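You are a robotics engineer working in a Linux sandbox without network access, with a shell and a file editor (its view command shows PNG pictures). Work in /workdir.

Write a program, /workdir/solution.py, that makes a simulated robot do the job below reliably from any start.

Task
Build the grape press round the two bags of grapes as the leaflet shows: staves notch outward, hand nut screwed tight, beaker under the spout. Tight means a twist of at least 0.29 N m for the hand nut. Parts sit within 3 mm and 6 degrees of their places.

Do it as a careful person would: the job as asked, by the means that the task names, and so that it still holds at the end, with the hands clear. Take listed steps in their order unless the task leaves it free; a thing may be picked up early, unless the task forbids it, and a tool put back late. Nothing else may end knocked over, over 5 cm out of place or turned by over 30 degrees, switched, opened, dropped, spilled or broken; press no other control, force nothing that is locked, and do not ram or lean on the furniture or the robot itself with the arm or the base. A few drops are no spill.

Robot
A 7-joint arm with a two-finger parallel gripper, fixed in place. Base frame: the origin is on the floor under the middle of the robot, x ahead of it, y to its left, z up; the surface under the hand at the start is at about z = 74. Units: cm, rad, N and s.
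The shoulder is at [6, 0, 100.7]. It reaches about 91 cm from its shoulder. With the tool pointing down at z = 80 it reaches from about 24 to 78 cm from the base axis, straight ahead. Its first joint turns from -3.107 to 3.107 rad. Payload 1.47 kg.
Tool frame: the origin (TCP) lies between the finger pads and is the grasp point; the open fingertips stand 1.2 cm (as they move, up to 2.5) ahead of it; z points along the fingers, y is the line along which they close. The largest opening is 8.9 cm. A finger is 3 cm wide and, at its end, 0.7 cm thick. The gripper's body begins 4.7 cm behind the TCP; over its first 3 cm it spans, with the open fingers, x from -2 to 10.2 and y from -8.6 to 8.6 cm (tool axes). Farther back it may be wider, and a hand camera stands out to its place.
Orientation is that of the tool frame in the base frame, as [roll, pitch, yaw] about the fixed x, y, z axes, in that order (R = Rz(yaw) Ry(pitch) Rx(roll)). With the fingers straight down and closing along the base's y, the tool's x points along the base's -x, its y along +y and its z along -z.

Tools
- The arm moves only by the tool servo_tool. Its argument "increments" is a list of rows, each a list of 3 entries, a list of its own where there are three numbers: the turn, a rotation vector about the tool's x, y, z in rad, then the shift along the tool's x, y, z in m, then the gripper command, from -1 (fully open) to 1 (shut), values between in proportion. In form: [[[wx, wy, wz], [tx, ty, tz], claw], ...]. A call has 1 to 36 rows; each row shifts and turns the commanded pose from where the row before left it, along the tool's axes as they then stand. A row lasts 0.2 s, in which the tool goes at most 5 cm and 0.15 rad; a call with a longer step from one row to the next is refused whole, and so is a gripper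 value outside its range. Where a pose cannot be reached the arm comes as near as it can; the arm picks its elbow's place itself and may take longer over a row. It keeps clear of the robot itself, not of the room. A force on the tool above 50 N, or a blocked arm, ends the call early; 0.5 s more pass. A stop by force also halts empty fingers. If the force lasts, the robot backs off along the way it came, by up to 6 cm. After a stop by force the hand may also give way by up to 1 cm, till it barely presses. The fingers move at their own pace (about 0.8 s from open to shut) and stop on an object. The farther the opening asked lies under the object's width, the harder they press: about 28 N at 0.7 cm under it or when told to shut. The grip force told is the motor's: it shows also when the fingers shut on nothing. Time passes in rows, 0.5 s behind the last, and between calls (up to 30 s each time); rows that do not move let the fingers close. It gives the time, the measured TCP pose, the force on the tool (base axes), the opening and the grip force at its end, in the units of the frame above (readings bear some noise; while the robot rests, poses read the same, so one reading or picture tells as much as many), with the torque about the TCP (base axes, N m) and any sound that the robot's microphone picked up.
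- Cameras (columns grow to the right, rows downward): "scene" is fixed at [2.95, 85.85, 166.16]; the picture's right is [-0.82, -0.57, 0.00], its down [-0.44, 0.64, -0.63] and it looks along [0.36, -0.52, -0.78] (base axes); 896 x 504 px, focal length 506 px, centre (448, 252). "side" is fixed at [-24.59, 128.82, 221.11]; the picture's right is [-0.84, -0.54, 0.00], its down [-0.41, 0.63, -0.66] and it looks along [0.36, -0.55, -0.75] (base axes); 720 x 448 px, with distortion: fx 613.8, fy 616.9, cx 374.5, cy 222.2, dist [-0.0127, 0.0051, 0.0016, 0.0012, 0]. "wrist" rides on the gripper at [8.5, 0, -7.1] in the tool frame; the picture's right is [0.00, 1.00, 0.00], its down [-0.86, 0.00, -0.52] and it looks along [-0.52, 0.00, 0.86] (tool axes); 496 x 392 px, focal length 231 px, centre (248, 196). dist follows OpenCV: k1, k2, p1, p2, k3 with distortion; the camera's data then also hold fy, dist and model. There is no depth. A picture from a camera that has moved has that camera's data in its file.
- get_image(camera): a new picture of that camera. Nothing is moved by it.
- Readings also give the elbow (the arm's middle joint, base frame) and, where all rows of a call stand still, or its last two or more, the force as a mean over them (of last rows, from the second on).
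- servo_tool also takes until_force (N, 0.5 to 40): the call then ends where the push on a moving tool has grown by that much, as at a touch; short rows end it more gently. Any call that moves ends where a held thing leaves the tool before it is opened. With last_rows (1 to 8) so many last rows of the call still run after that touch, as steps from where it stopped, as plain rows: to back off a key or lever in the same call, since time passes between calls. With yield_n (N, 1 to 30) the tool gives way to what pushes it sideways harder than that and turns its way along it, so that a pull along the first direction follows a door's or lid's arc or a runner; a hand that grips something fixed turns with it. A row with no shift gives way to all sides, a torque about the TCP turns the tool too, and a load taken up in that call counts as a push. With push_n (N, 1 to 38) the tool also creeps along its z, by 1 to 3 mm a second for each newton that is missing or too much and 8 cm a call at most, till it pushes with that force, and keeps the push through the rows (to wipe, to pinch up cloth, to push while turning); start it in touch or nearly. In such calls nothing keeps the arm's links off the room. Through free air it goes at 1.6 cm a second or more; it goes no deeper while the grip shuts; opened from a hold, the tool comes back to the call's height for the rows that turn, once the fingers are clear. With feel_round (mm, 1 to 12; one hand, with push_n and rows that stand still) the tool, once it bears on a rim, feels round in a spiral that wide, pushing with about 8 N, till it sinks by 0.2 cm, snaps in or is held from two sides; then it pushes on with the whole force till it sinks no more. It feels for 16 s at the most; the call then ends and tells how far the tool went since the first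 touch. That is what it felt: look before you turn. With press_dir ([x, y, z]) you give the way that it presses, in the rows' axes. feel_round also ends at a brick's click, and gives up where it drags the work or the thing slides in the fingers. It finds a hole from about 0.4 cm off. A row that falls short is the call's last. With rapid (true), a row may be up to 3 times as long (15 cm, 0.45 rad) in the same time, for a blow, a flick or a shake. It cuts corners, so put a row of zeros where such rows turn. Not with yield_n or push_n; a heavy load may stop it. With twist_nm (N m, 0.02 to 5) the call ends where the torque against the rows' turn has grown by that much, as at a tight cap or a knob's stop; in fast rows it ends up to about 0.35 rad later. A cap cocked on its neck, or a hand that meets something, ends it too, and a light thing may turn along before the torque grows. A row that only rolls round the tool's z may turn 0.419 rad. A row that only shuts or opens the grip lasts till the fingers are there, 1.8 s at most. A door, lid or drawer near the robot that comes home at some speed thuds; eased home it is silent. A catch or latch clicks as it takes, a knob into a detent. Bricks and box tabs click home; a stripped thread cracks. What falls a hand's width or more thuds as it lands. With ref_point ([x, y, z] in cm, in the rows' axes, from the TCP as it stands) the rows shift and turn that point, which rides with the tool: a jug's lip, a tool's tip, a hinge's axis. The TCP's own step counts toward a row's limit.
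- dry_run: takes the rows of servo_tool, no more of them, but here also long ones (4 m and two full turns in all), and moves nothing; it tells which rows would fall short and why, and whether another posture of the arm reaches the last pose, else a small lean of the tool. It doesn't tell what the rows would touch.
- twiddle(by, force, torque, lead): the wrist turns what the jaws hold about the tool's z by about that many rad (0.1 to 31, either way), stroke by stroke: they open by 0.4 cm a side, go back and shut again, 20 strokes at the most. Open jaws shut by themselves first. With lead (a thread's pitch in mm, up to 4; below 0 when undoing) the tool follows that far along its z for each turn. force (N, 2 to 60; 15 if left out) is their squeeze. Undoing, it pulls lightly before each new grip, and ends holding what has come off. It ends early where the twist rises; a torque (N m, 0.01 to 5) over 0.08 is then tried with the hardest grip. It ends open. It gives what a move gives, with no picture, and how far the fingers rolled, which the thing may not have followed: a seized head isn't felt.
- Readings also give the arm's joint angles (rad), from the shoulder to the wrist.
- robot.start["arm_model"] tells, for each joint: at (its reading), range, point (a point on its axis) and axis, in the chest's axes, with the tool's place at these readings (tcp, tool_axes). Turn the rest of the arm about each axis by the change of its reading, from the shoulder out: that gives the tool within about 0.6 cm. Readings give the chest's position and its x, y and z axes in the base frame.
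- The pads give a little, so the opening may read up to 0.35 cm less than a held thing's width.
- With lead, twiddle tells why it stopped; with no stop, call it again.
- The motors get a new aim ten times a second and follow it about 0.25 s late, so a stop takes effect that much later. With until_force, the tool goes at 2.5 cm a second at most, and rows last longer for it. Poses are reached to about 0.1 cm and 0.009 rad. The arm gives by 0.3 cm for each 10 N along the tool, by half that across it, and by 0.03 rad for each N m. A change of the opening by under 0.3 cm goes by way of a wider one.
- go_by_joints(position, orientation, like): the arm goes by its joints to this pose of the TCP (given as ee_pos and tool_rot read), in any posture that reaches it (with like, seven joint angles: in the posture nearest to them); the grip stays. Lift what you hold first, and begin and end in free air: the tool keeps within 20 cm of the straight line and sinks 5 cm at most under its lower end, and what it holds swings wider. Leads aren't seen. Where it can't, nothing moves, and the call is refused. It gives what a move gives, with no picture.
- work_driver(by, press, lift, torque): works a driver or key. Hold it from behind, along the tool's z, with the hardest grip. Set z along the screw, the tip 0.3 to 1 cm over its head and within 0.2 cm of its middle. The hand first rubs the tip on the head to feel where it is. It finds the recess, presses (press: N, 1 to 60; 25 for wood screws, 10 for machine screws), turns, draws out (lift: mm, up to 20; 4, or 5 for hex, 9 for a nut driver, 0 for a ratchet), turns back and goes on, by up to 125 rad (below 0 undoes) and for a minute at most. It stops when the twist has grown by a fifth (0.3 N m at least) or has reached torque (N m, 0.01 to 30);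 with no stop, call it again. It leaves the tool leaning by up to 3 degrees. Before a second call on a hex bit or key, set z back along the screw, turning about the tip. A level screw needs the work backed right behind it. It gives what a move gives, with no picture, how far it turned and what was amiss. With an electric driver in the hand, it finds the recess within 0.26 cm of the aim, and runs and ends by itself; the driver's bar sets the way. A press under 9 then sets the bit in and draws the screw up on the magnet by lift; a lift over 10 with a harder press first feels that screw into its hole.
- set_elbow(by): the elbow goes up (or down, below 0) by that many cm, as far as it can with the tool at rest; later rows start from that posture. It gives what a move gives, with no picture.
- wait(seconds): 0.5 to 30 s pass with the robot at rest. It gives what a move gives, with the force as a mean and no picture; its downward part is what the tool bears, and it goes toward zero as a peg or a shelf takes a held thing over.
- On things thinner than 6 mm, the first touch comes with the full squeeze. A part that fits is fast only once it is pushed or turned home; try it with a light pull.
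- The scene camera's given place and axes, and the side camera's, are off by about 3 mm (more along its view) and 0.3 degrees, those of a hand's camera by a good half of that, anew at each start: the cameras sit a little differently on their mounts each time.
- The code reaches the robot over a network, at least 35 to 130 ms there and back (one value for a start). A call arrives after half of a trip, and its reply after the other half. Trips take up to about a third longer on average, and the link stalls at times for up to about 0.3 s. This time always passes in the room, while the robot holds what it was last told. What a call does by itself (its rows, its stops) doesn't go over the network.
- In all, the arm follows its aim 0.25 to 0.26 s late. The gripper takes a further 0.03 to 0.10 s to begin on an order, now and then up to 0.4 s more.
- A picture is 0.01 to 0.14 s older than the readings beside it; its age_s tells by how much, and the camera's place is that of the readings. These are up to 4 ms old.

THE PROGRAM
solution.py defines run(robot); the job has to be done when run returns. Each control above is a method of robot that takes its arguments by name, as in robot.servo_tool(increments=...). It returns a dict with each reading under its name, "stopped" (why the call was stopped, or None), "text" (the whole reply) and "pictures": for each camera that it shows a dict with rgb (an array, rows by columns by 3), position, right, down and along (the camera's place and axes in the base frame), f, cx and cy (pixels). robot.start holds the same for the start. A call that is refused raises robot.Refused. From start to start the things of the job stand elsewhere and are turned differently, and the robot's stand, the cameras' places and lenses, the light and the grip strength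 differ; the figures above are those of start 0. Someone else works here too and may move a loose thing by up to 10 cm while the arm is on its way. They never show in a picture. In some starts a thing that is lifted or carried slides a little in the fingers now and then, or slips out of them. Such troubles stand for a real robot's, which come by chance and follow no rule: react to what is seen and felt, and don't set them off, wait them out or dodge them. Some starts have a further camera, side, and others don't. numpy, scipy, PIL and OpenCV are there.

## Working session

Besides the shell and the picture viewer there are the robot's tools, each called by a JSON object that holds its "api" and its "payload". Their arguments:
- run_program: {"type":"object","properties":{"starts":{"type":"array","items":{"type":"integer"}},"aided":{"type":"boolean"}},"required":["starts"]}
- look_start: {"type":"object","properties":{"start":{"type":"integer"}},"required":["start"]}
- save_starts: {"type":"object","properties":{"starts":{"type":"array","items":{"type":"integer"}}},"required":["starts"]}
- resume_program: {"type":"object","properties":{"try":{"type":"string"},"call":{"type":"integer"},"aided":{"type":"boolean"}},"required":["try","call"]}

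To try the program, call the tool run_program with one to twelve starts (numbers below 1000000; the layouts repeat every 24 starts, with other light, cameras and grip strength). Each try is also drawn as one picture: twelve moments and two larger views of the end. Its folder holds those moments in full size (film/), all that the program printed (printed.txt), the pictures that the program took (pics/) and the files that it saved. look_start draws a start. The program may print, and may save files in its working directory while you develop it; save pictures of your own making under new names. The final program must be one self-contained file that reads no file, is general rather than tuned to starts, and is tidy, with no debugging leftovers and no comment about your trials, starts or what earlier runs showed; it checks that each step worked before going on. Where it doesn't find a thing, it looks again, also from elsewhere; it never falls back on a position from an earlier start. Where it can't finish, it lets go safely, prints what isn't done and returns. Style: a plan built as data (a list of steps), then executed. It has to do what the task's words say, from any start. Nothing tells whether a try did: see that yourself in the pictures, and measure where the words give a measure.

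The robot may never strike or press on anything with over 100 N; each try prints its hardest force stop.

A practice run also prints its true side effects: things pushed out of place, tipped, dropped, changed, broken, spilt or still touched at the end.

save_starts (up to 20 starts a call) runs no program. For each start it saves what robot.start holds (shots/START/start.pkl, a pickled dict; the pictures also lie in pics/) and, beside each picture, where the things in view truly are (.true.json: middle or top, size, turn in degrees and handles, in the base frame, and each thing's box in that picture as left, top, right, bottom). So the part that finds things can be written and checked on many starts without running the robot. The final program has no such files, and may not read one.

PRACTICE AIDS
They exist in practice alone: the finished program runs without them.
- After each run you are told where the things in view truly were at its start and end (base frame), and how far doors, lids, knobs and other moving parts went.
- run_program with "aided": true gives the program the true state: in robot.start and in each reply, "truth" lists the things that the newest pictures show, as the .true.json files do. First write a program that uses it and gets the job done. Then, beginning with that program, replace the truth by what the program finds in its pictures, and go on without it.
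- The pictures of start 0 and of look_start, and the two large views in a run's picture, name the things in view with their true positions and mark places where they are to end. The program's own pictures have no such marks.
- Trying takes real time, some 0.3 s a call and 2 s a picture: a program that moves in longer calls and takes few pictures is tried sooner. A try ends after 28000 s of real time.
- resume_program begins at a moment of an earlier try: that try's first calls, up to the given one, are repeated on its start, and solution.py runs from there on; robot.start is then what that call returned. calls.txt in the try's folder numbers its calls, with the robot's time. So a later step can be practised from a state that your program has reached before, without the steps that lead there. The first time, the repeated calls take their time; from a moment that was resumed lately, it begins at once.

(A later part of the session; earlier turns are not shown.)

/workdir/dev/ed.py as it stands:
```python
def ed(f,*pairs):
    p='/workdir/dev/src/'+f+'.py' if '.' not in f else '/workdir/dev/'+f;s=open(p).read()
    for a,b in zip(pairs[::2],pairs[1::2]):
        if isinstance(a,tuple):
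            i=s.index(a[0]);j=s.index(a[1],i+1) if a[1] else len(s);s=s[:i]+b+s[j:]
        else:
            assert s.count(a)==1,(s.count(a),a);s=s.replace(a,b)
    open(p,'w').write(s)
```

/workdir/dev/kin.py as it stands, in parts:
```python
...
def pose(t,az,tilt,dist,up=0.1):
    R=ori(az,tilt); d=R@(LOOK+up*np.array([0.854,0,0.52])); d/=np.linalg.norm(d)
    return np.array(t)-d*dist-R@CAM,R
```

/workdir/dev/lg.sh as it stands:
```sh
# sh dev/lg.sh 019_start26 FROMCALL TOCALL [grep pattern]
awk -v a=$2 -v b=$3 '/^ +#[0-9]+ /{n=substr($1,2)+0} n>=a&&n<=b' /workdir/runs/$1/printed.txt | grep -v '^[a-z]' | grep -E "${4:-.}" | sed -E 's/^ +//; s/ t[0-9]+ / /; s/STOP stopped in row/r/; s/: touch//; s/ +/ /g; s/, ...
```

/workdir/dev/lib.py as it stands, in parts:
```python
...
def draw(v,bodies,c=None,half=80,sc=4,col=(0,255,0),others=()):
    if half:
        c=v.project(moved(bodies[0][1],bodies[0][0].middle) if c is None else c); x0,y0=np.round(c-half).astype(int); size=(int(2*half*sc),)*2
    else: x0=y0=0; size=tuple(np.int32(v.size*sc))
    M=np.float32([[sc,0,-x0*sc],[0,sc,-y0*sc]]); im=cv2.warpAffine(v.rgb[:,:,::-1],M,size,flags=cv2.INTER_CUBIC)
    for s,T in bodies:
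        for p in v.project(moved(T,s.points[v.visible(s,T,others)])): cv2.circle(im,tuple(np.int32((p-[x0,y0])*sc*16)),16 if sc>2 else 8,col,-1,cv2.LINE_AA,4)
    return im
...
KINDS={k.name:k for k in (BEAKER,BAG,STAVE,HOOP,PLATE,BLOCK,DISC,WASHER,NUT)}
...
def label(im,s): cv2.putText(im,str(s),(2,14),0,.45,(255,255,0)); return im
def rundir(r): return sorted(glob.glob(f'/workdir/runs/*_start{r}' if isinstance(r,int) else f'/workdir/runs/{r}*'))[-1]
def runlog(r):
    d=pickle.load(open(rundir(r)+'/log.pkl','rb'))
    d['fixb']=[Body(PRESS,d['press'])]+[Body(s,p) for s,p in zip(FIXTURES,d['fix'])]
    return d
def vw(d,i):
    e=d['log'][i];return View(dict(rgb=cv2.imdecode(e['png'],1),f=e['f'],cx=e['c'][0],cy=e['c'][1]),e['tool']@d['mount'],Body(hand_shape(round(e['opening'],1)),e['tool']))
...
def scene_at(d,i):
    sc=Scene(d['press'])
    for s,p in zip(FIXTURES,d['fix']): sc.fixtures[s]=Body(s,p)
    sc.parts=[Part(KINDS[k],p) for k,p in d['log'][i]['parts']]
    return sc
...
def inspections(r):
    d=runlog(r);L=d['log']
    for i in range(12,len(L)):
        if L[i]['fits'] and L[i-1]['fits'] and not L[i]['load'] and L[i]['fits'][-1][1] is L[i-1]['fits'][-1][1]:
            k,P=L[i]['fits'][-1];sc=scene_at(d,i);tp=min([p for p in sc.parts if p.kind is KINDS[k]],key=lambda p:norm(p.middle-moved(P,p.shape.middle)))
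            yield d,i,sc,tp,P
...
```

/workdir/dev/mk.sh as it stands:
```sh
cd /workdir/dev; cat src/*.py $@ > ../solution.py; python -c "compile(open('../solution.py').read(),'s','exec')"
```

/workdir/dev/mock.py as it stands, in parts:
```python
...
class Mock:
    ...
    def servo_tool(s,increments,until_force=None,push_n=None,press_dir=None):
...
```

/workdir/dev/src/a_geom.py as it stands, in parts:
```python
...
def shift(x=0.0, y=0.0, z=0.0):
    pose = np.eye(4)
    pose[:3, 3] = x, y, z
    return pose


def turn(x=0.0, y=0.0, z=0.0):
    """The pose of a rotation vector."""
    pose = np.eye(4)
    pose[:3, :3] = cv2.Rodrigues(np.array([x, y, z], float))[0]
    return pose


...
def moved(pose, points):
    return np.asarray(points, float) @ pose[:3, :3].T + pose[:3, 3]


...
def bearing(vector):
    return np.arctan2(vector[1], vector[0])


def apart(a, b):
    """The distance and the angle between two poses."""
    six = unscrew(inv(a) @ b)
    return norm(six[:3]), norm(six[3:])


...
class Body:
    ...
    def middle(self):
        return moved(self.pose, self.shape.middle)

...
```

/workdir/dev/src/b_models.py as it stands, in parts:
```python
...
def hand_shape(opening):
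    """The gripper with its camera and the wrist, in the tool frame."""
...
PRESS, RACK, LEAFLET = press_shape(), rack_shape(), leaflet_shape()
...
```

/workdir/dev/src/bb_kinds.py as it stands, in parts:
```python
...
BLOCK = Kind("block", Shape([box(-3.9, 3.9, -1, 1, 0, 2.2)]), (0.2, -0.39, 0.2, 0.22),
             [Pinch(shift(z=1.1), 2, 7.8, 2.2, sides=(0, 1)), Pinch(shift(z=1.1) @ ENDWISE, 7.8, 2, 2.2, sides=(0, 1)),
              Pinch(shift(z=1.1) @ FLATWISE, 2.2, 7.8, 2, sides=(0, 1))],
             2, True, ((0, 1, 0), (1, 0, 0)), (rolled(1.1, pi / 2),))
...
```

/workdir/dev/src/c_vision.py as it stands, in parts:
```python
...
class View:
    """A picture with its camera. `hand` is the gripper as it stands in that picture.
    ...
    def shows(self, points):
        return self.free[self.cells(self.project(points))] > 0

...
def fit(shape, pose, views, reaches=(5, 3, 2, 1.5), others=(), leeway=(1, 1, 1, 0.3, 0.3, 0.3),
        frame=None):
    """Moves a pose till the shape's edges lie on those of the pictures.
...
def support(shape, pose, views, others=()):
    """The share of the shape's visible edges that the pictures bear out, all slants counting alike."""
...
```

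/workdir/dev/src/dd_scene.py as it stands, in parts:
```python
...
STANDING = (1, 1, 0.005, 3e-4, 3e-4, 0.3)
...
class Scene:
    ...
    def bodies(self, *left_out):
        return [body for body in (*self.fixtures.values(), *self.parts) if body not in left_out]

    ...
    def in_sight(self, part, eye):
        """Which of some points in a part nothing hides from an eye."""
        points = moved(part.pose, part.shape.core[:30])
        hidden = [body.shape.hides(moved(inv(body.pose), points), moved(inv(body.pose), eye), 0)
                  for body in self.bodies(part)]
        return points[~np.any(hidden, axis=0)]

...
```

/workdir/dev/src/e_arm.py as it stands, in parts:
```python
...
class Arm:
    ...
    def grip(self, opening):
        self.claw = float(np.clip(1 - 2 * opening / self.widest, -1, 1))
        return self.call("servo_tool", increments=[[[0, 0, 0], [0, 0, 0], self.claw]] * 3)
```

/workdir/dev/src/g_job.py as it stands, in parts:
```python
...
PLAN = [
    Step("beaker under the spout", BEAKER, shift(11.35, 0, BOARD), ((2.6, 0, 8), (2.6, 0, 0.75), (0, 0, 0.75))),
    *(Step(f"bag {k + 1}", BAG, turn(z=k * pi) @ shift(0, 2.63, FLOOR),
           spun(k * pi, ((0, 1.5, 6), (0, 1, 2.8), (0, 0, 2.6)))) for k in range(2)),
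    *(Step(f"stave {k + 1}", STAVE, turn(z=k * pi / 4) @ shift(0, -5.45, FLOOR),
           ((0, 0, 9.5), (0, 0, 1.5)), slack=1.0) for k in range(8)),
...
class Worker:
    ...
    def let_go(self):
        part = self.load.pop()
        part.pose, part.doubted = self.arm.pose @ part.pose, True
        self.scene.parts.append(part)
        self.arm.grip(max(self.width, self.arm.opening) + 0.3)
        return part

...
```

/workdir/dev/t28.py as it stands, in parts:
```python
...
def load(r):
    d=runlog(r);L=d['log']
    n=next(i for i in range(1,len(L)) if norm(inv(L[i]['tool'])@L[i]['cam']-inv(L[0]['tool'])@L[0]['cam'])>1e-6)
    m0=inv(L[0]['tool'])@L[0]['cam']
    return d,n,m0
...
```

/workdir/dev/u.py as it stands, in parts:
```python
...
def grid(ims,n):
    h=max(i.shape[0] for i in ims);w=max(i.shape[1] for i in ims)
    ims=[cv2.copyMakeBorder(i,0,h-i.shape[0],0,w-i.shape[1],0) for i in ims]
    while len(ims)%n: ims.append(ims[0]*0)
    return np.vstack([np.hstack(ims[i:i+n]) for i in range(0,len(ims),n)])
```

View /workdir/v/a.png

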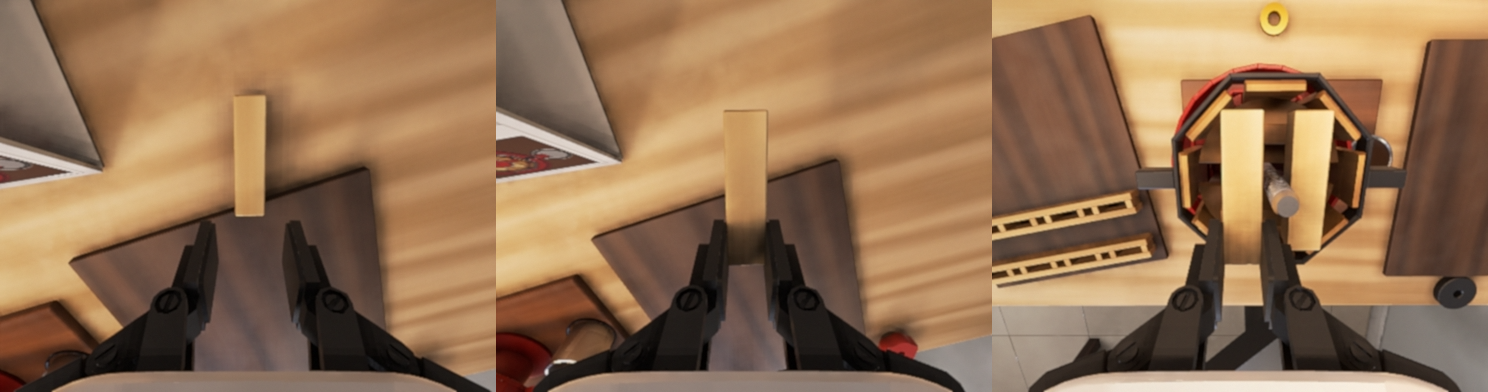

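```bash
cd /workdir/runs; awk '/^== block 2/{p=1} /^== disc/{p=0} p' 029_start83/printed.txt | grep -v PIC | sed -E 's/^ +//; s/STOP stopped in row/r/; s/: touch//; s/ +/ /g; s/, cpu [0-9]+//' | cut -c1-170; cd ../dev; cat > t38.py <<'EOF'
import re,glob,numpy as np,collections,sys
R=collections.defaultdict(list)
for d in sorted(sum([glob.glob(f'/workdir/runs/{r}*') for r in sys.argv[1:]],[])):
    T={int(l.split()[0]):float(l.split()[1]) for l in open(d+'/calls.txt') if l[0].isdigit()};prev=None
    for l in open(d+'/printed.txt'):
        s=l.strip()
        if s.startswith('grip '): kind=s[5:].split(' [')[0]
        m=re.match(r'#(\d+) (\w+) .* ([LT])\[.* o([\d.]+)',s)
        if not m: continue
        n,o=int(m[1]),float(m[4])
        if prev and prev[0]=='L' and m[3]=='T' and m[2]=='servo3': R[kind].append((o-prev[1],T[n]-T[n-1]))
        prev=(m[3],o)
for k,v in R.items():
    v=np.array(v);print(k,len(v),'change',np.percentile(v[:,0],[0,50,100]).round(2),'time',np.percentile(v[:,1],[0,25,50,75,100]).round(1))
EOF
python t38.py 027 029
```

```text
== block 2 /1 (call 482)
#483 go_by t764 T[32.43 15.26 12.35] u356,130v y136.1 F[-0.4 -0.7 -0.3] o8.07 
#485 go_by t766 T[39.19 12.64 12.37] u-191,329v y25.5 F[ 0. -0.1 -0.5] o8.12 
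examine block: [36.69 16.08 0.51] u-4,158 y71.7 trust 0.66 lead 10 moved [0.29 0.02] each [0.74 0.55]
grip block w 2.0 [35.63 13.52 4.77] u84,91v y72.5 tip [2.72 0. 1.39] cost 1.09 way [[0.0, 0.0, 4.0]]
#487 servo3 t768 T[39.31 12.60 12.41] u-192,330v y25.5 F[-0.2 0.2 -0.2] o3.64 
#488 go_by t770 T[35.22 13.10 11.19] u85,90v y72.4 F[ 0.2 0.3 -0.4] o3.64 
#489 go_by t771 T[35.27 13.22 9.30] u85,92v y72.4 F[ 0.2 0.3 -0.4] o3.64 
#491 servo9 u6 t773 T[35.63 13.67 4.79] u72,88v y72.3 F[-0.1 -0.1 0.7] o3.64 
#492 servo3 t774 T[35.59 13.69 4.78] u68,94v y72.4 F[-0.3 -0.1 -0.4] o2.0 
#493 servo9 u14 t777 L[36.69 16.17 4.50] u13,158 y-108.3 F[ 0.8 -0.6 0.1] o2.0 
#494 go_by t778 L[36.67 16.12 8.92] u14,160 y-108.3 F[-0.4 0. -1.4] o2.0 
#495 go_by t779 L[36.67 16.09 9.14] u12,158 y-108.3 F[-0.2 0.4 -0.6] o2.0 
held: change [-0.031, -0.007, 0.218, 0.003, 0.003, -0.009] 0.7615232297453537 [36.65 16.10 8.92] u12,155 y-107.8
put block [-1.82 -0.00 15.60] u-0,-0 y-90.0
#497 go_by t782 L[36.83 16.53 24.24] u-25,63 y-107.8 F[-0.1 0. -0.2] o2.0 
#498 go_by t784 L[-2.73 0.06 23.49] u-2,2 y-90.0 F[ 0.8 0.2 -0.5] o2.0 
#499 go_by t785 L[-2.74 0.06 20.14] u-1,2 y-90.0 F[ 0.4 -0.8 -0.4] o2.0 
held: change [0.121, -0.001, -0.207, -0.001, 0.026, 0.001] 0.8274516279844281 [-2.74 0.19 20.45] u-1,-24 y-90.0
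#501 go_by t786 L[-2.73 0.11 20.15] u-3,-3 y-90.1 F[ 0.1 -0.5 -0.4] o2.0 
held: change [0.035, -0.003, -0.034, 0.0, 0.004, 0.0] 0.8987287452514308 [-2.73 0.14 20.20] u-3,-7 y-90.1
#503 servo4 u6 t788 L[-1.71 0.03 18.59] u4,-0 y-90.1 F[-0.2 0.2 -0.4] o2.0 
#504 servo4 u6 t789 L[-1.79 -0.02 16.92] u4,-0 y-90.1 F[ 1.1 -0.1 -0.2] o2.0 
held: change [0.025, 0.0, -0.042, -0.0, 0.002, 0.0] 0.851087009294549 [-1.79 0.00 16.97] u4,-2 y-90.1
#506 servo1 u10 t790 L[-1.80 0.02 16.85] u4,-2 y-90.1 F[ 1. -1.4 0.1] o2.0 
#507 servo14 u8 t794 L[-1.87 0.16 15.76] u2,-9 y-90.2 F[0.1 0.3 0.9] o2.0 r 14 
#508 servo3 t795 T[-1.79 -3.32 19.42] u1,223v y89.4 F[ 0.3 -0.1 -0.1] o2.32 
#509 servo8 u14 t797 T[-1.74 -3.28 23.38] u1,223v y89.4 F[-0.6 -0.3 0.7] o2.32 
#510 servo3 u14 t798 T[-2.78 -3.34 23.83] u3,223v y89.4 F[0.5 0.3 0.3] o2.32 
== block 2 /2 (call 510)
#511 go_by t801 T[-4.64 -3.11 27.48] u215,308v y149.5 F[ 0.2 -0.7 -1. ] o2.32 
#513 go_by t803 T[-2.26 3.12 27.91] u63,-241v y58.9 F[ 0. -1. -0.6] o2.32 
examine block: [-1.79 0.07 15.68] u-59,-1 y-90.3 trust 0.58 lead 10 moved [0.15 0.06] each [0.67 0.46]
beaker w 5.2 16 change [0.36 0.46 0.59] time [1.2 1.4 1.4 1.4 1.4]
bag w 3.8 33 change [0.36 0.42 0.47] time [1.2 1.4 1.4 1.4 1.6]
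stave w 0.9 129 change [0.23 0.29 1.21] time [1.1 1.2 1.2 1.4 1.9]
hoop w 1.12 17 change [0.22 0.28 1.38] time [1.1 1.1 1.2 1.2 1.4]
half plate w 6.16 31 change [0.2  0.3  6.43] time [1.1 1.2 1.2 1.4 1.8]
block w 7.8 27 change [0.24 0.29 0.36] time [1.1 1.2 1.2 1.4 1.7]
disc w 5.56 17 change [0.24 0.34 5.8 ] time [1.1 1.2 1.2 1.4 1.7]
washer w 3.0 16 change [0.26 0.39 0.54] time [1.3 1.4 1.4 1.4 1.7]
hand nut w 5.4 22 change [0.23 0.34 5.74] time [1.1 1.2 1.2 1.7 1.8]
block w 2.0 6 change [0.27 0.29 0.32] time [1.2 1.3 1.3 1.4 1.7]
half plate w 1.2 6 change [0.2  0.31 1.48] time [1.2 1.3 1.3 1.6 2.2]
hoop w 0.28 5 change [0.21 0.36 0.38] time [1.1 1.1 1.2 1.2 1.2]
stave w 3.4 4 change [0.28 0.32 0.35] time [1.1 1.1 1.2 1.2 1.2]
bag w 8.55 1 change [0.66 0.66 0.66] time [1.4 1.4 1.4 1.4 1.4]
```

```bash
cd /workdir/dev; export OMP_NUM_THREADS=1 OPENBLAS_NUM_THREADS=1; cat > t39.py <<'EOF'
from lib import *
np.set_printoptions(precision=2,suppress=True,linewidth=200)
for r in sys.argv[1:]:
    d=runlog(r);P=d['press'];S={s.title:Body(s.kind.shape,P@s.place) for s in PLAN};print(r)
    for i,e in enumerate(d['log']):
        sc=scene_at(d,i);b=[p for p in sc.parts if p.kind is BLOCK and norm(p.middle-S['block 1'].middle)<.5]
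        if not b: continue
        v=vw(d,i)
        if norm(v.eye-b[0].middle)>28 or not v.shows(b[0].middle[None])[0]: continue
        o=sc.bodies(b[0])+[Body(KINDS[k].shape,e['tool']@p) for k,p in e['load']]
        ps=[fit(BLOCK.shape,S['block 1'].pose@shift(0,y)@turn(z=a),[v],(3,2,1.5),o,STANDING) for a in (-.09,0,.09) for y in (-.2,0,.2)]
        p=max(ps,key=lambda p:support(BLOCK.shape,p,[v],o));q=inv(P)@p
        print(f' {i} {[k for k,_ in e["load"]]} {q[:2,3]} {np.degrees(bearing(q[:,0])):.1f} s{support(BLOCK.shape,p,[v],o):.2f}')
EOF
python t39.py 029_start83 025_start59 | awk '/start/{n=0} n++<10'
```

```text
029_start83
 129 [] [1.77 0.  ] 90.1 s0.76
 130 [] [1.78 0.06] 90.4 s0.59
 135 ['block'] [1.79 0.01] 90.1 s0.74
 136 ['block'] [1.8  0.07] 90.0 s0.75
 137 ['block'] [1.79 0.06] 90.2 s0.73
 138 [] [1.86 0.01] 93.9 s0.70
 139 [] [1.94 0.1 ] 93.8 s0.75
 144 ['disc'] [1.93 0.05] 93.7 s0.76
 145 ['disc'] [1.95 0.04] 93.7 s0.79
025_start59
 157 [] [1.71 0.07] 90.1 s0.82
 158 [] [1.75 0.11] 90.0 s0.78
 163 ['block'] [1.74 0.07] 90.1 s0.81
 164 ['block'] [1.69 0.1 ] 90.1 s0.87
 165 [] [1.82 0.06] 92.1 s0.82
 166 [] [1.84 0.13] 92.4 s0.86
 171 ['disc'] [1.87 0.06] 91.9 s0.79
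 172 ['disc'] [1.81 0.05] 92.3 s0.80
 173 [] [1.82 0.03] 92.4 s0.78
```

```bash
cd /workdir; cat > solution.py <<'EOF'
import numpy as np, pickle
from scipy.spatial.transform import Rotation
def run(robot):
    log=[];r=[robot.start]
    def pic(tag):
        p=robot.get_image(camera='wrist')['pictures']['wrist'];log.append((tag,p,r[0]['ee_pos'],r[0]['tool_rot'],r[0]['opening']));print(tag,r[0]['time_s'],r[0]['ee_pos'],r[0]['opening'],r[0]['ft_force'],r[0].get('stopped'))
    def go(dz,n,claw,**k):
        R=Rotation.from_euler('xyz',r[0]['tool_rot']).as_matrix()
        r[0]=robot.servo_tool(increments=[[[0,0,0],(R[2]*dz/n/100).tolist(),claw]]*n,**k)
    pic('start')
    go(-.9,6,1,until_force=8);pic('most of the way')
    go(-1.1,8,1,until_force=8);pic('down')
    c=1-2*2.3/8.92
    go(0,3,c);print(r[0]['text'][:600]);pic('open')
    go(1,2,c,until_force=14);pic('up1')
    go(3,6,c,until_force=14);pic('up4')
    pickle.dump(log,open('x.pkl','wb'))
EOF
```

```text
(no output)
```

{"api": "resume_program", "payload": {"try": "029_start83", "call": 506, "aided": true}}

```text
start 83: the program ran to its end; ended at 799 s after 11 calls; force stops 0; side effects: none; picture: runs/031_start83/film.png
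truly, at the start (base frame, cm): juice beaker middle [62.7, 7.4, 76.9], turned 23.0 degrees; bag of grapes middle [32.5, 23.4, 76.9], turned 24.0 degrees; half round plate middle [77.8, 25.2, 75.3], turned -47.0 degrees; press block middle [23.9, 30.3, 75.1], turned -20.0 degrees; bag of grapes middle [60.5, 32.7, 78.0], turned 154.0 degrees; half round plate middle [59.8, 17.4, 76.4], turned -126.0 degrees; press block middle [71.9, 31.1, 75.7], turned -153.0 degrees; basket stave middle [-1.1, 59.0, 79.7], turned -34.0 degrees; basket stave middle [4.0, 55.5, 79.7], turned -34.0 degrees; basket stave middle [9.1, 52.0, 79.7], turned -34.0 degrees; basket stave middle [14.3, 48.6, 79.7], turned -34.0 degrees; basket stave middle [2.3, 64.1, 79.7], turned -34.0 degrees; basket stave middle [7.5, 60.6, 79.7], turned -34.0 degrees; basket stave middle [12.6, 57.2, 79.7], turned -34.0 degrees; basket stave middle [17.7, 53.7, 79.7], turned -34.0 degrees; basket hoop middle [22.8, 66.3, 75.9], turned -29.0 degrees
truly, at the end (base frame, cm): juice beaker middle [42.5, 37.5, 77.5], turned 42.0 degrees; bag of grapes middle [36.4, 47.4, 84.1], turned -43.0 degrees; half round plate middle [32.6, 43.4, 88.3], turned 135.0 degrees; press block middle [35.8, 44.1, 90.7], turned 49.0 degrees; bag of grapes middle [32.5, 43.6, 84.1], turned 134.0 degrees; half round plate middle [36.5, 47.4, 88.3], turned -45.0 degrees; press block middle [33.1, 46.8, 90.7], turned -135.0 degrees; basket stave middle [29.0, 45.5, 85.8], turned -90.0 degrees; basket stave middle [34.4, 50.9, 85.8], turned -180.0 degrees; basket stave middle [39.8, 45.5, 85.8], turned 90.0 degrees; basket stave middle [34.5, 40.0, 85.8], turned 0.0 degrees; basket stave middle [30.6, 49.3, 85.8], turned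 -135.0 degrees; basket stave middle [38.3, 49.3, 85.8], turned 135.0 degrees; basket stave middle [38.3, 41.6, 85.8], turned 45.0 degrees; basket stave middle [30.5, 41.6, 85.8], turned -45.0 degrees; basket hoop middle [34.3, 45.4, 89.2], turned 135.0 degrees
start 790.9 [30.74, 44.38, 94.55] 2.01 [0.3, 0.0, -1.1] None
most of the way 792.7 [30.73, 44.43, 93.67] 2.01 [0.3, -0.6, -0.5] None
down 795.0 [30.75, 44.48, 93.41] 2.01 [-0.3, -1.0, 1.3] stopped in row 8: the force on the tool changed by as much as was asked; the commanded pose now lies on the row's line, as far along as the tool got
time_s: 796.2
ee_pos: [30.76, 44.45, 93.36]
tool_rot: [3.138, -0.231, 0.779]
ft_force: [0.6, -0.4, -0.9]
mean force: [-0.09, -0.01, 0.28]
wrist_torque: [0.02, 0.0, -0.01]
opening: 2.33
finger_force: 0.1
joint angles: [0.962, 0.023, 0.124, 2.182, -0.113, 0.721, 0.384]
elbow: [8.84, 5.33, 129.68]
joints allow a turn about the tool's z of: [2.618, -3.316]
chest position: [0.0, -0.01, 100.69]
chest axes: [[1.0, 0.0, 0.0], [0.0, 1.0, 0.0], [0.0, 0.0, 1.0]]
open 796.2 [30.76, 44.45, 93.36] 2.33 [0.6, -0.4, -0.9] None
up1 797.3 [30.75, 44.43, 94.4] 2.33 [0.1, 0.5, -0.3] None
up4 799.1 [30.76, 44.4, 97.38] 2.33 [0.0, 0.4, 0.0] None
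```

```bash
cd /workdir/dev; export OMP_NUM_THREADS=1 OPENBLAS_NUM_THREADS=1; cat > t40.py <<'EOF'
from lib import *
np.set_printoptions(precision=2,suppress=True,linewidth=200)
d=runlog('029_start83');P=d['press'];S={s.title:Body(s.kind.shape,P@s.place) for s in PLAN};ims=[]
for tag,p,pos,rot,op in pickle.load(open(rundir(sys.argv[1])+'/x.pkl','rb')):
    T=shift(*pos);T[:3,:3]=Rotation.from_euler('xyz',rot).as_matrix();v=View(p,T@d['mount'],Body(hand_shape(round(op,1)),T));txt=''
    for t in ('block 1','block 2'):
        o=[Body(PRESS,P)]+[b for k,b in list(S.items())[:16] if k!=t]
        ps=[fit(BLOCK.shape,S[t].pose@shift(0,y)@turn(z=a),[v],(3,2,1.5),o,STANDING) for a in (-.09,0,.09) for y in (-.2,0,.2)]
        q=inv(P)@max(ps,key=lambda p:support(BLOCK.shape,p,[v],o));txt+=f' {q[:2,3]} {np.degrees(bearing(q[:,0])):.1f}'
    print(tag,txt);ims.append(label(draw(v,[],c=moved(P,[0,-2.5,18]),half=110,sc=1.7),tag))
cv2.imwrite('/workdir/v/a.png',grid(ims[1:5],4))
EOF
python t40.py 031_start83
```

```text
start  [1.78 0.07] 90.2 [-1.7   0.01] -90.0
most of the way  [1.78 0.04] 90.4 [-1.92  0.01] -90.8
down  [1.76 0.07] 90.6 [-1.93  0.07] -90.4
open  [1.94 0.08] 93.9 [-1.88  0.05] -89.2
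up1  [1.94 0.07] 94.3 [-1.89  0.03] -90.0
up4  [1.94 0.08] 94.1 [-1.89  0.06] -89.5
```

View /workdir/v/a.png

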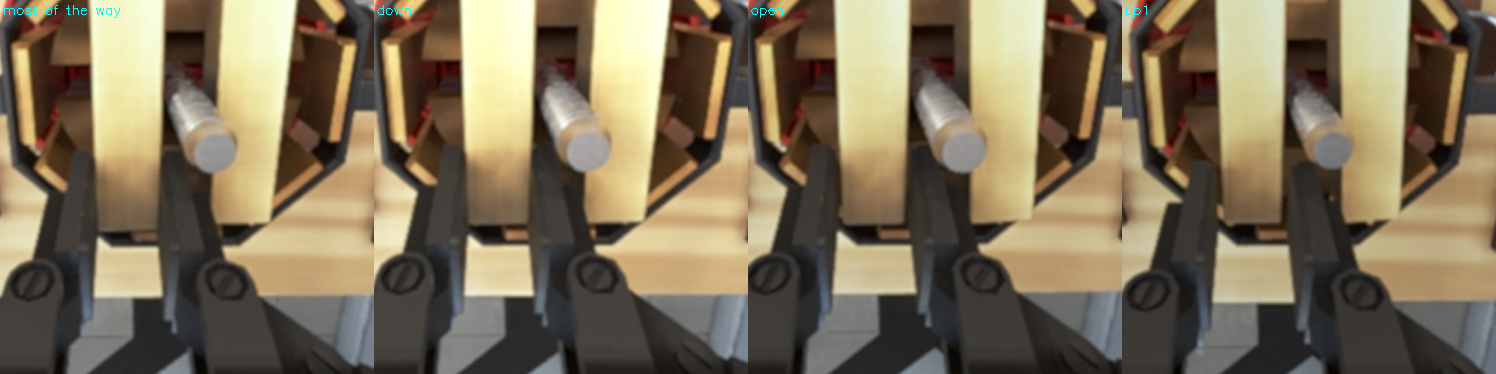

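```bash
cd /workdir; python - <<'EOF'
s=open('solution.py').read()
s=s.replace("""    go(0,3,c);print(r[0]['text'][:600]);pic('open')
    go(1,2,c,until_force=14);pic('up1')
    go(3,6,c,until_force=14);pic('up4')
""","""    go(0,3,1-2*1.75/8.92);print(r[0]['finger_force']);pic('eased')
    go(0,3,c);pic('open')
""")
open('solution.py','w').write(s)
EOF
```

```text
(no output)
```

{"api": "resume_program", "payload": {"try": "029_start83", "call": 506, "aided": true}}

```text
start 83: the program ran to its end; ended at 798 s after 9 calls; force stops 0; side effects: none; picture: runs/032_start83/film.png
truly, at the start (base frame, cm): juice beaker middle [62.7, 7.4, 76.9], turned 23.0 degrees; bag of grapes middle [32.5, 23.4, 76.9], turned 24.0 degrees; half round plate middle [77.8, 25.2, 75.3], turned -47.0 degrees; press block middle [23.9, 30.3, 75.1], turned -20.0 degrees; bag of grapes middle [60.5, 32.7, 78.0], turned 154.0 degrees; half round plate middle [59.8, 17.4, 76.4], turned -126.0 degrees; press block middle [71.9, 31.1, 75.7], turned -153.0 degrees; basket stave middle [-1.1, 59.0, 79.7], turned -34.0 degrees; basket stave middle [4.0, 55.5, 79.7], turned -34.0 degrees; basket stave middle [9.1, 52.0, 79.7], turned -34.0 degrees; basket stave middle [14.3, 48.6, 79.7], turned -34.0 degrees; basket stave middle [2.3, 64.1, 79.7], turned -34.0 degrees; basket stave middle [7.5, 60.6, 79.7], turned -34.0 degrees; basket stave middle [12.6, 57.2, 79.7], turned -34.0 degrees; basket stave middle [17.7, 53.7, 79.7], turned -34.0 degrees; basket hoop middle [22.8, 66.3, 75.9], turned -29.0 degrees
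truly, at the end (base frame, cm): juice beaker middle [42.5, 37.5, 77.5], turned 42.0 degrees; bag of grapes middle [36.4, 47.4, 84.1], turned -43.0 degrees; half round plate middle [32.6, 43.4, 88.3], turned 135.0 degrees; press block middle [35.7, 44.2, 90.7], turned 45.0 degrees; bag of grapes middle [32.5, 43.6, 84.1], turned 134.0 degrees; half round plate middle [36.5, 47.4, 88.3], turned -45.0 degrees; press block middle [33.1, 46.7, 90.7], turned -135.0 degrees; basket stave middle [29.0, 45.5, 85.8], turned -90.0 degrees; basket stave middle [34.4, 50.9, 85.8], turned -180.0 degrees; basket stave middle [39.8, 45.5, 85.8], turned 90.0 degrees; basket stave middle [34.5, 40.0, 85.8], turned 0.0 degrees; basket stave middle [30.6, 49.3, 85.8], turned -135.0 degrees; basket stave middle [38.3, 49.3, 85.8], turned 135.0 degrees; basket stave middle [38.3, 41.6, 85.8], turned 45.0 degrees; basket stave middle [30.5, 41.6, 85.8], turned -45.0 degrees; basket hoop middle [34.3, 45.4, 89.2], turned 135.0 degrees
start 790.9 [30.74, 44.38, 94.55] 2.01 [0.3, 0.0, -1.1] None
most of the way 792.7 [30.73, 44.43, 93.67] 2.01 [0.3, -0.6, -0.5] None
down 795.0 [30.75, 44.48, 93.41] 2.01 [-0.3, -1.0, 1.3] stopped in row 8: the force on the tool changed by as much as was asked; the commanded pose now lies on the row's line, as far along as the tool got
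6.4
eased 796.2 [30.73, 44.39, 93.46] 2.01 [-0.5, 0.2, 1.1] None
open 797.4 [30.75, 44.39, 93.33] 2.3 [-0.5, 0.1, 0.5] None
```

```bash
cd /workdir/dev; export OMP_NUM_THREADS=1 OPENBLAS_NUM_THREADS=1; python t40.py 032_start83
```

```text
start  [1.76 0.07] 89.8 [-1.7   0.01] -89.9
most of the way  [1.78 0.04] 90.2 [-1.92  0.01] -90.7
down  [1.76 0.07] 90.6 [-1.93  0.07] -90.4
eased  [1.78 0.07] 90.4 [-1.87 -0.02] -90.4
open  [1.78 0.09] 90.4 [-1.81 -0.  ] -89.9
```

```bash
cd /workdir/dev; export OMP_NUM_THREADS=1 OPENBLAS_NUM_THREADS=1; python - <<'EOF'
from ed import ed
ed('g_job',('    def let_go(self):','    # ---- steps'),'''    def let_go(self):
        """Eases the squeeze, so that the fingers do not spring wide, and opens them a little."""
        part, opening = self.load.pop(), self.arm.opening
        part.pose, part.doubted = self.arm.pose @ part.pose, True
        self.scene.parts.append(part)
        self.arm.grip(opening - 0.25)
        self.arm.grip(max(self.width, opening) + 0.3)
        return part

''')
EOF
sh mk.sh
cat > t41.py <<'EOF'
from lib import *
np.set_printoptions(precision=2,suppress=True,linewidth=200)
for r in sys.argv[1:]:
    n=0
    for d,i,sc,tp,P in inspections(r):
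        tp.pose=P;V=[vw(d,i-1),vw(d,i)]
        for part in sc.parts:
            if part is tp: continue
            others=sc.bodies(part)
            views=[v for v in V if norm(v.eye-part.middle)<34 and v.shows(sc.in_sight(part,v.eye)).sum()>20]
            if len(views)<2: continue
            pose=fit(part.shape,part.pose,views,others=others);old,new=(support(part.shape,e,views,others) for e in (part.pose,pose));a=apart(pose,part.pose);n+=1
            if new>1.35*old and np.dot(a,[1,2])>.25: print(r,i,part.kind.name,moved(inv(sc.press),part.middle),np.array([old,new,new/old,*a]),flush=True)
    print(r,n,flush=True)
EOF
(timeout 500 python t41.py 029_start78 029_start79 029_start80 029_start81 029_start82 029_start83 029_start94 029_start99 > /tmp/o1 & timeout 500 python t41.py 027_start70 027_start71 027_start72 027_start73 027_start74 027_start75 027_start76 025_start59 > /tmp/o2; wait); cat /tmp/o1 /tmp/o2
```

```text
029_start78 66 stave [-31.91 -15.76   5.71] [0.37 0.61 1.68 0.22 0.03]
029_start78 83 stave [-38.09 -16.17   5.7 ] [0.39 0.6  1.55 0.25 0.01]
029_start78 27
029_start79 30
029_start80 12 hand nut [46.9  -6.21  1.35] [0.4  0.83 2.1  0.31 0.03]
029_start80 34 bag [-0.15  2.72 10.21] [0.44 0.63 1.45 0.39 0.03]
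029_start80 26
029_start81 41
029_start82 12 hand nut [  8.32 -20.6    1.17] [0.45 0.73 1.65 0.22 0.05]
029_start82 14 bag [12.69 13.3   2.9 ] [0.38 0.61 1.6  0.26 0.09]
029_start82 22 hand nut [  8.32 -20.6    1.17] [0.41 0.72 1.76 0.23 0.05]
029_start82 119 bag [ 0.02 -2.64 10.08] [0.53 0.75 1.41 0.39 0.08]
029_start82 44
029_start83 12 half plate [37.74 -1.92  2.63] [0.52 0.81 1.54 0.24 0.05]
029_start83 34 bag [-0.08  2.74 10.32] [0.38 0.6  1.59 0.33 0.04]
029_start83 98 bag [-0.08  2.74 10.32] [0.35 0.66 1.88 0.2  0.13]
029_start83 116 block [36.66 16.33  1.87] [0.42 0.7  1.69 0.3  0.06]
029_start83 139 block [ 1.74 -0.02 16.74] [0.52 0.72 1.37 0.36 0.14]
029_start83 28
029_start94 36
029_start99 67 bag [ 0.07 -2.83 10.12] [0.47 0.72 1.55 0.41 0.05]
029_start99 25
027_start70 140 hoop [-0.22  0.08 15.15] [0.51 0.69 1.36 0.25 0.01]
027_start70 31
027_start71 59 bag [ 0.11  2.72 10.27] [0.53 0.75 1.41 0.16 0.07]
027_start71 109 hand nut [35.34 -9.87  2.4 ] [0.5  0.81 1.62 0.19 0.03]
027_start71 141 washer [ 40.45 -20.94   0.27] [0.38 0.77 2.03 0.21 0.08]
027_start71 35
027_start72 31
027_start73 20 bag [44.57 15.11  3.76] [0.46 0.63 1.36 0.29 0.03]
027_start73 33
027_start74 34 bag [-0.03  2.8  10.19] [0.44 0.67 1.53 0.23 0.04]
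027_start74 152 hand nut [ 30.36 -19.55   1.81] [0.47 0.7  1.48 0.18 0.12]
027_start74 37
027_start75 84 bag [ 0.12 -2.75 10.14] [0.58 0.8  1.38 0.46 0.1 ]
027_start75 27
027_start76 35
025_start59 27
```

```bash
cd /workdir/dev; export OMP_NUM_THREADS=1 OPENBLAS_NUM_THREADS=1; python mock.py 27 2>&1 | tail -3; sh mk.sh debug.py; (while true; do free -m | awk '/Mem/{print strftime("%T"),$7}'; sleep 5; done > /tmp/mem.log 2>&1 &) 
```

```text
start 27
The press is built and the hand nut is tight.
27 calls 475 cpu 49
```

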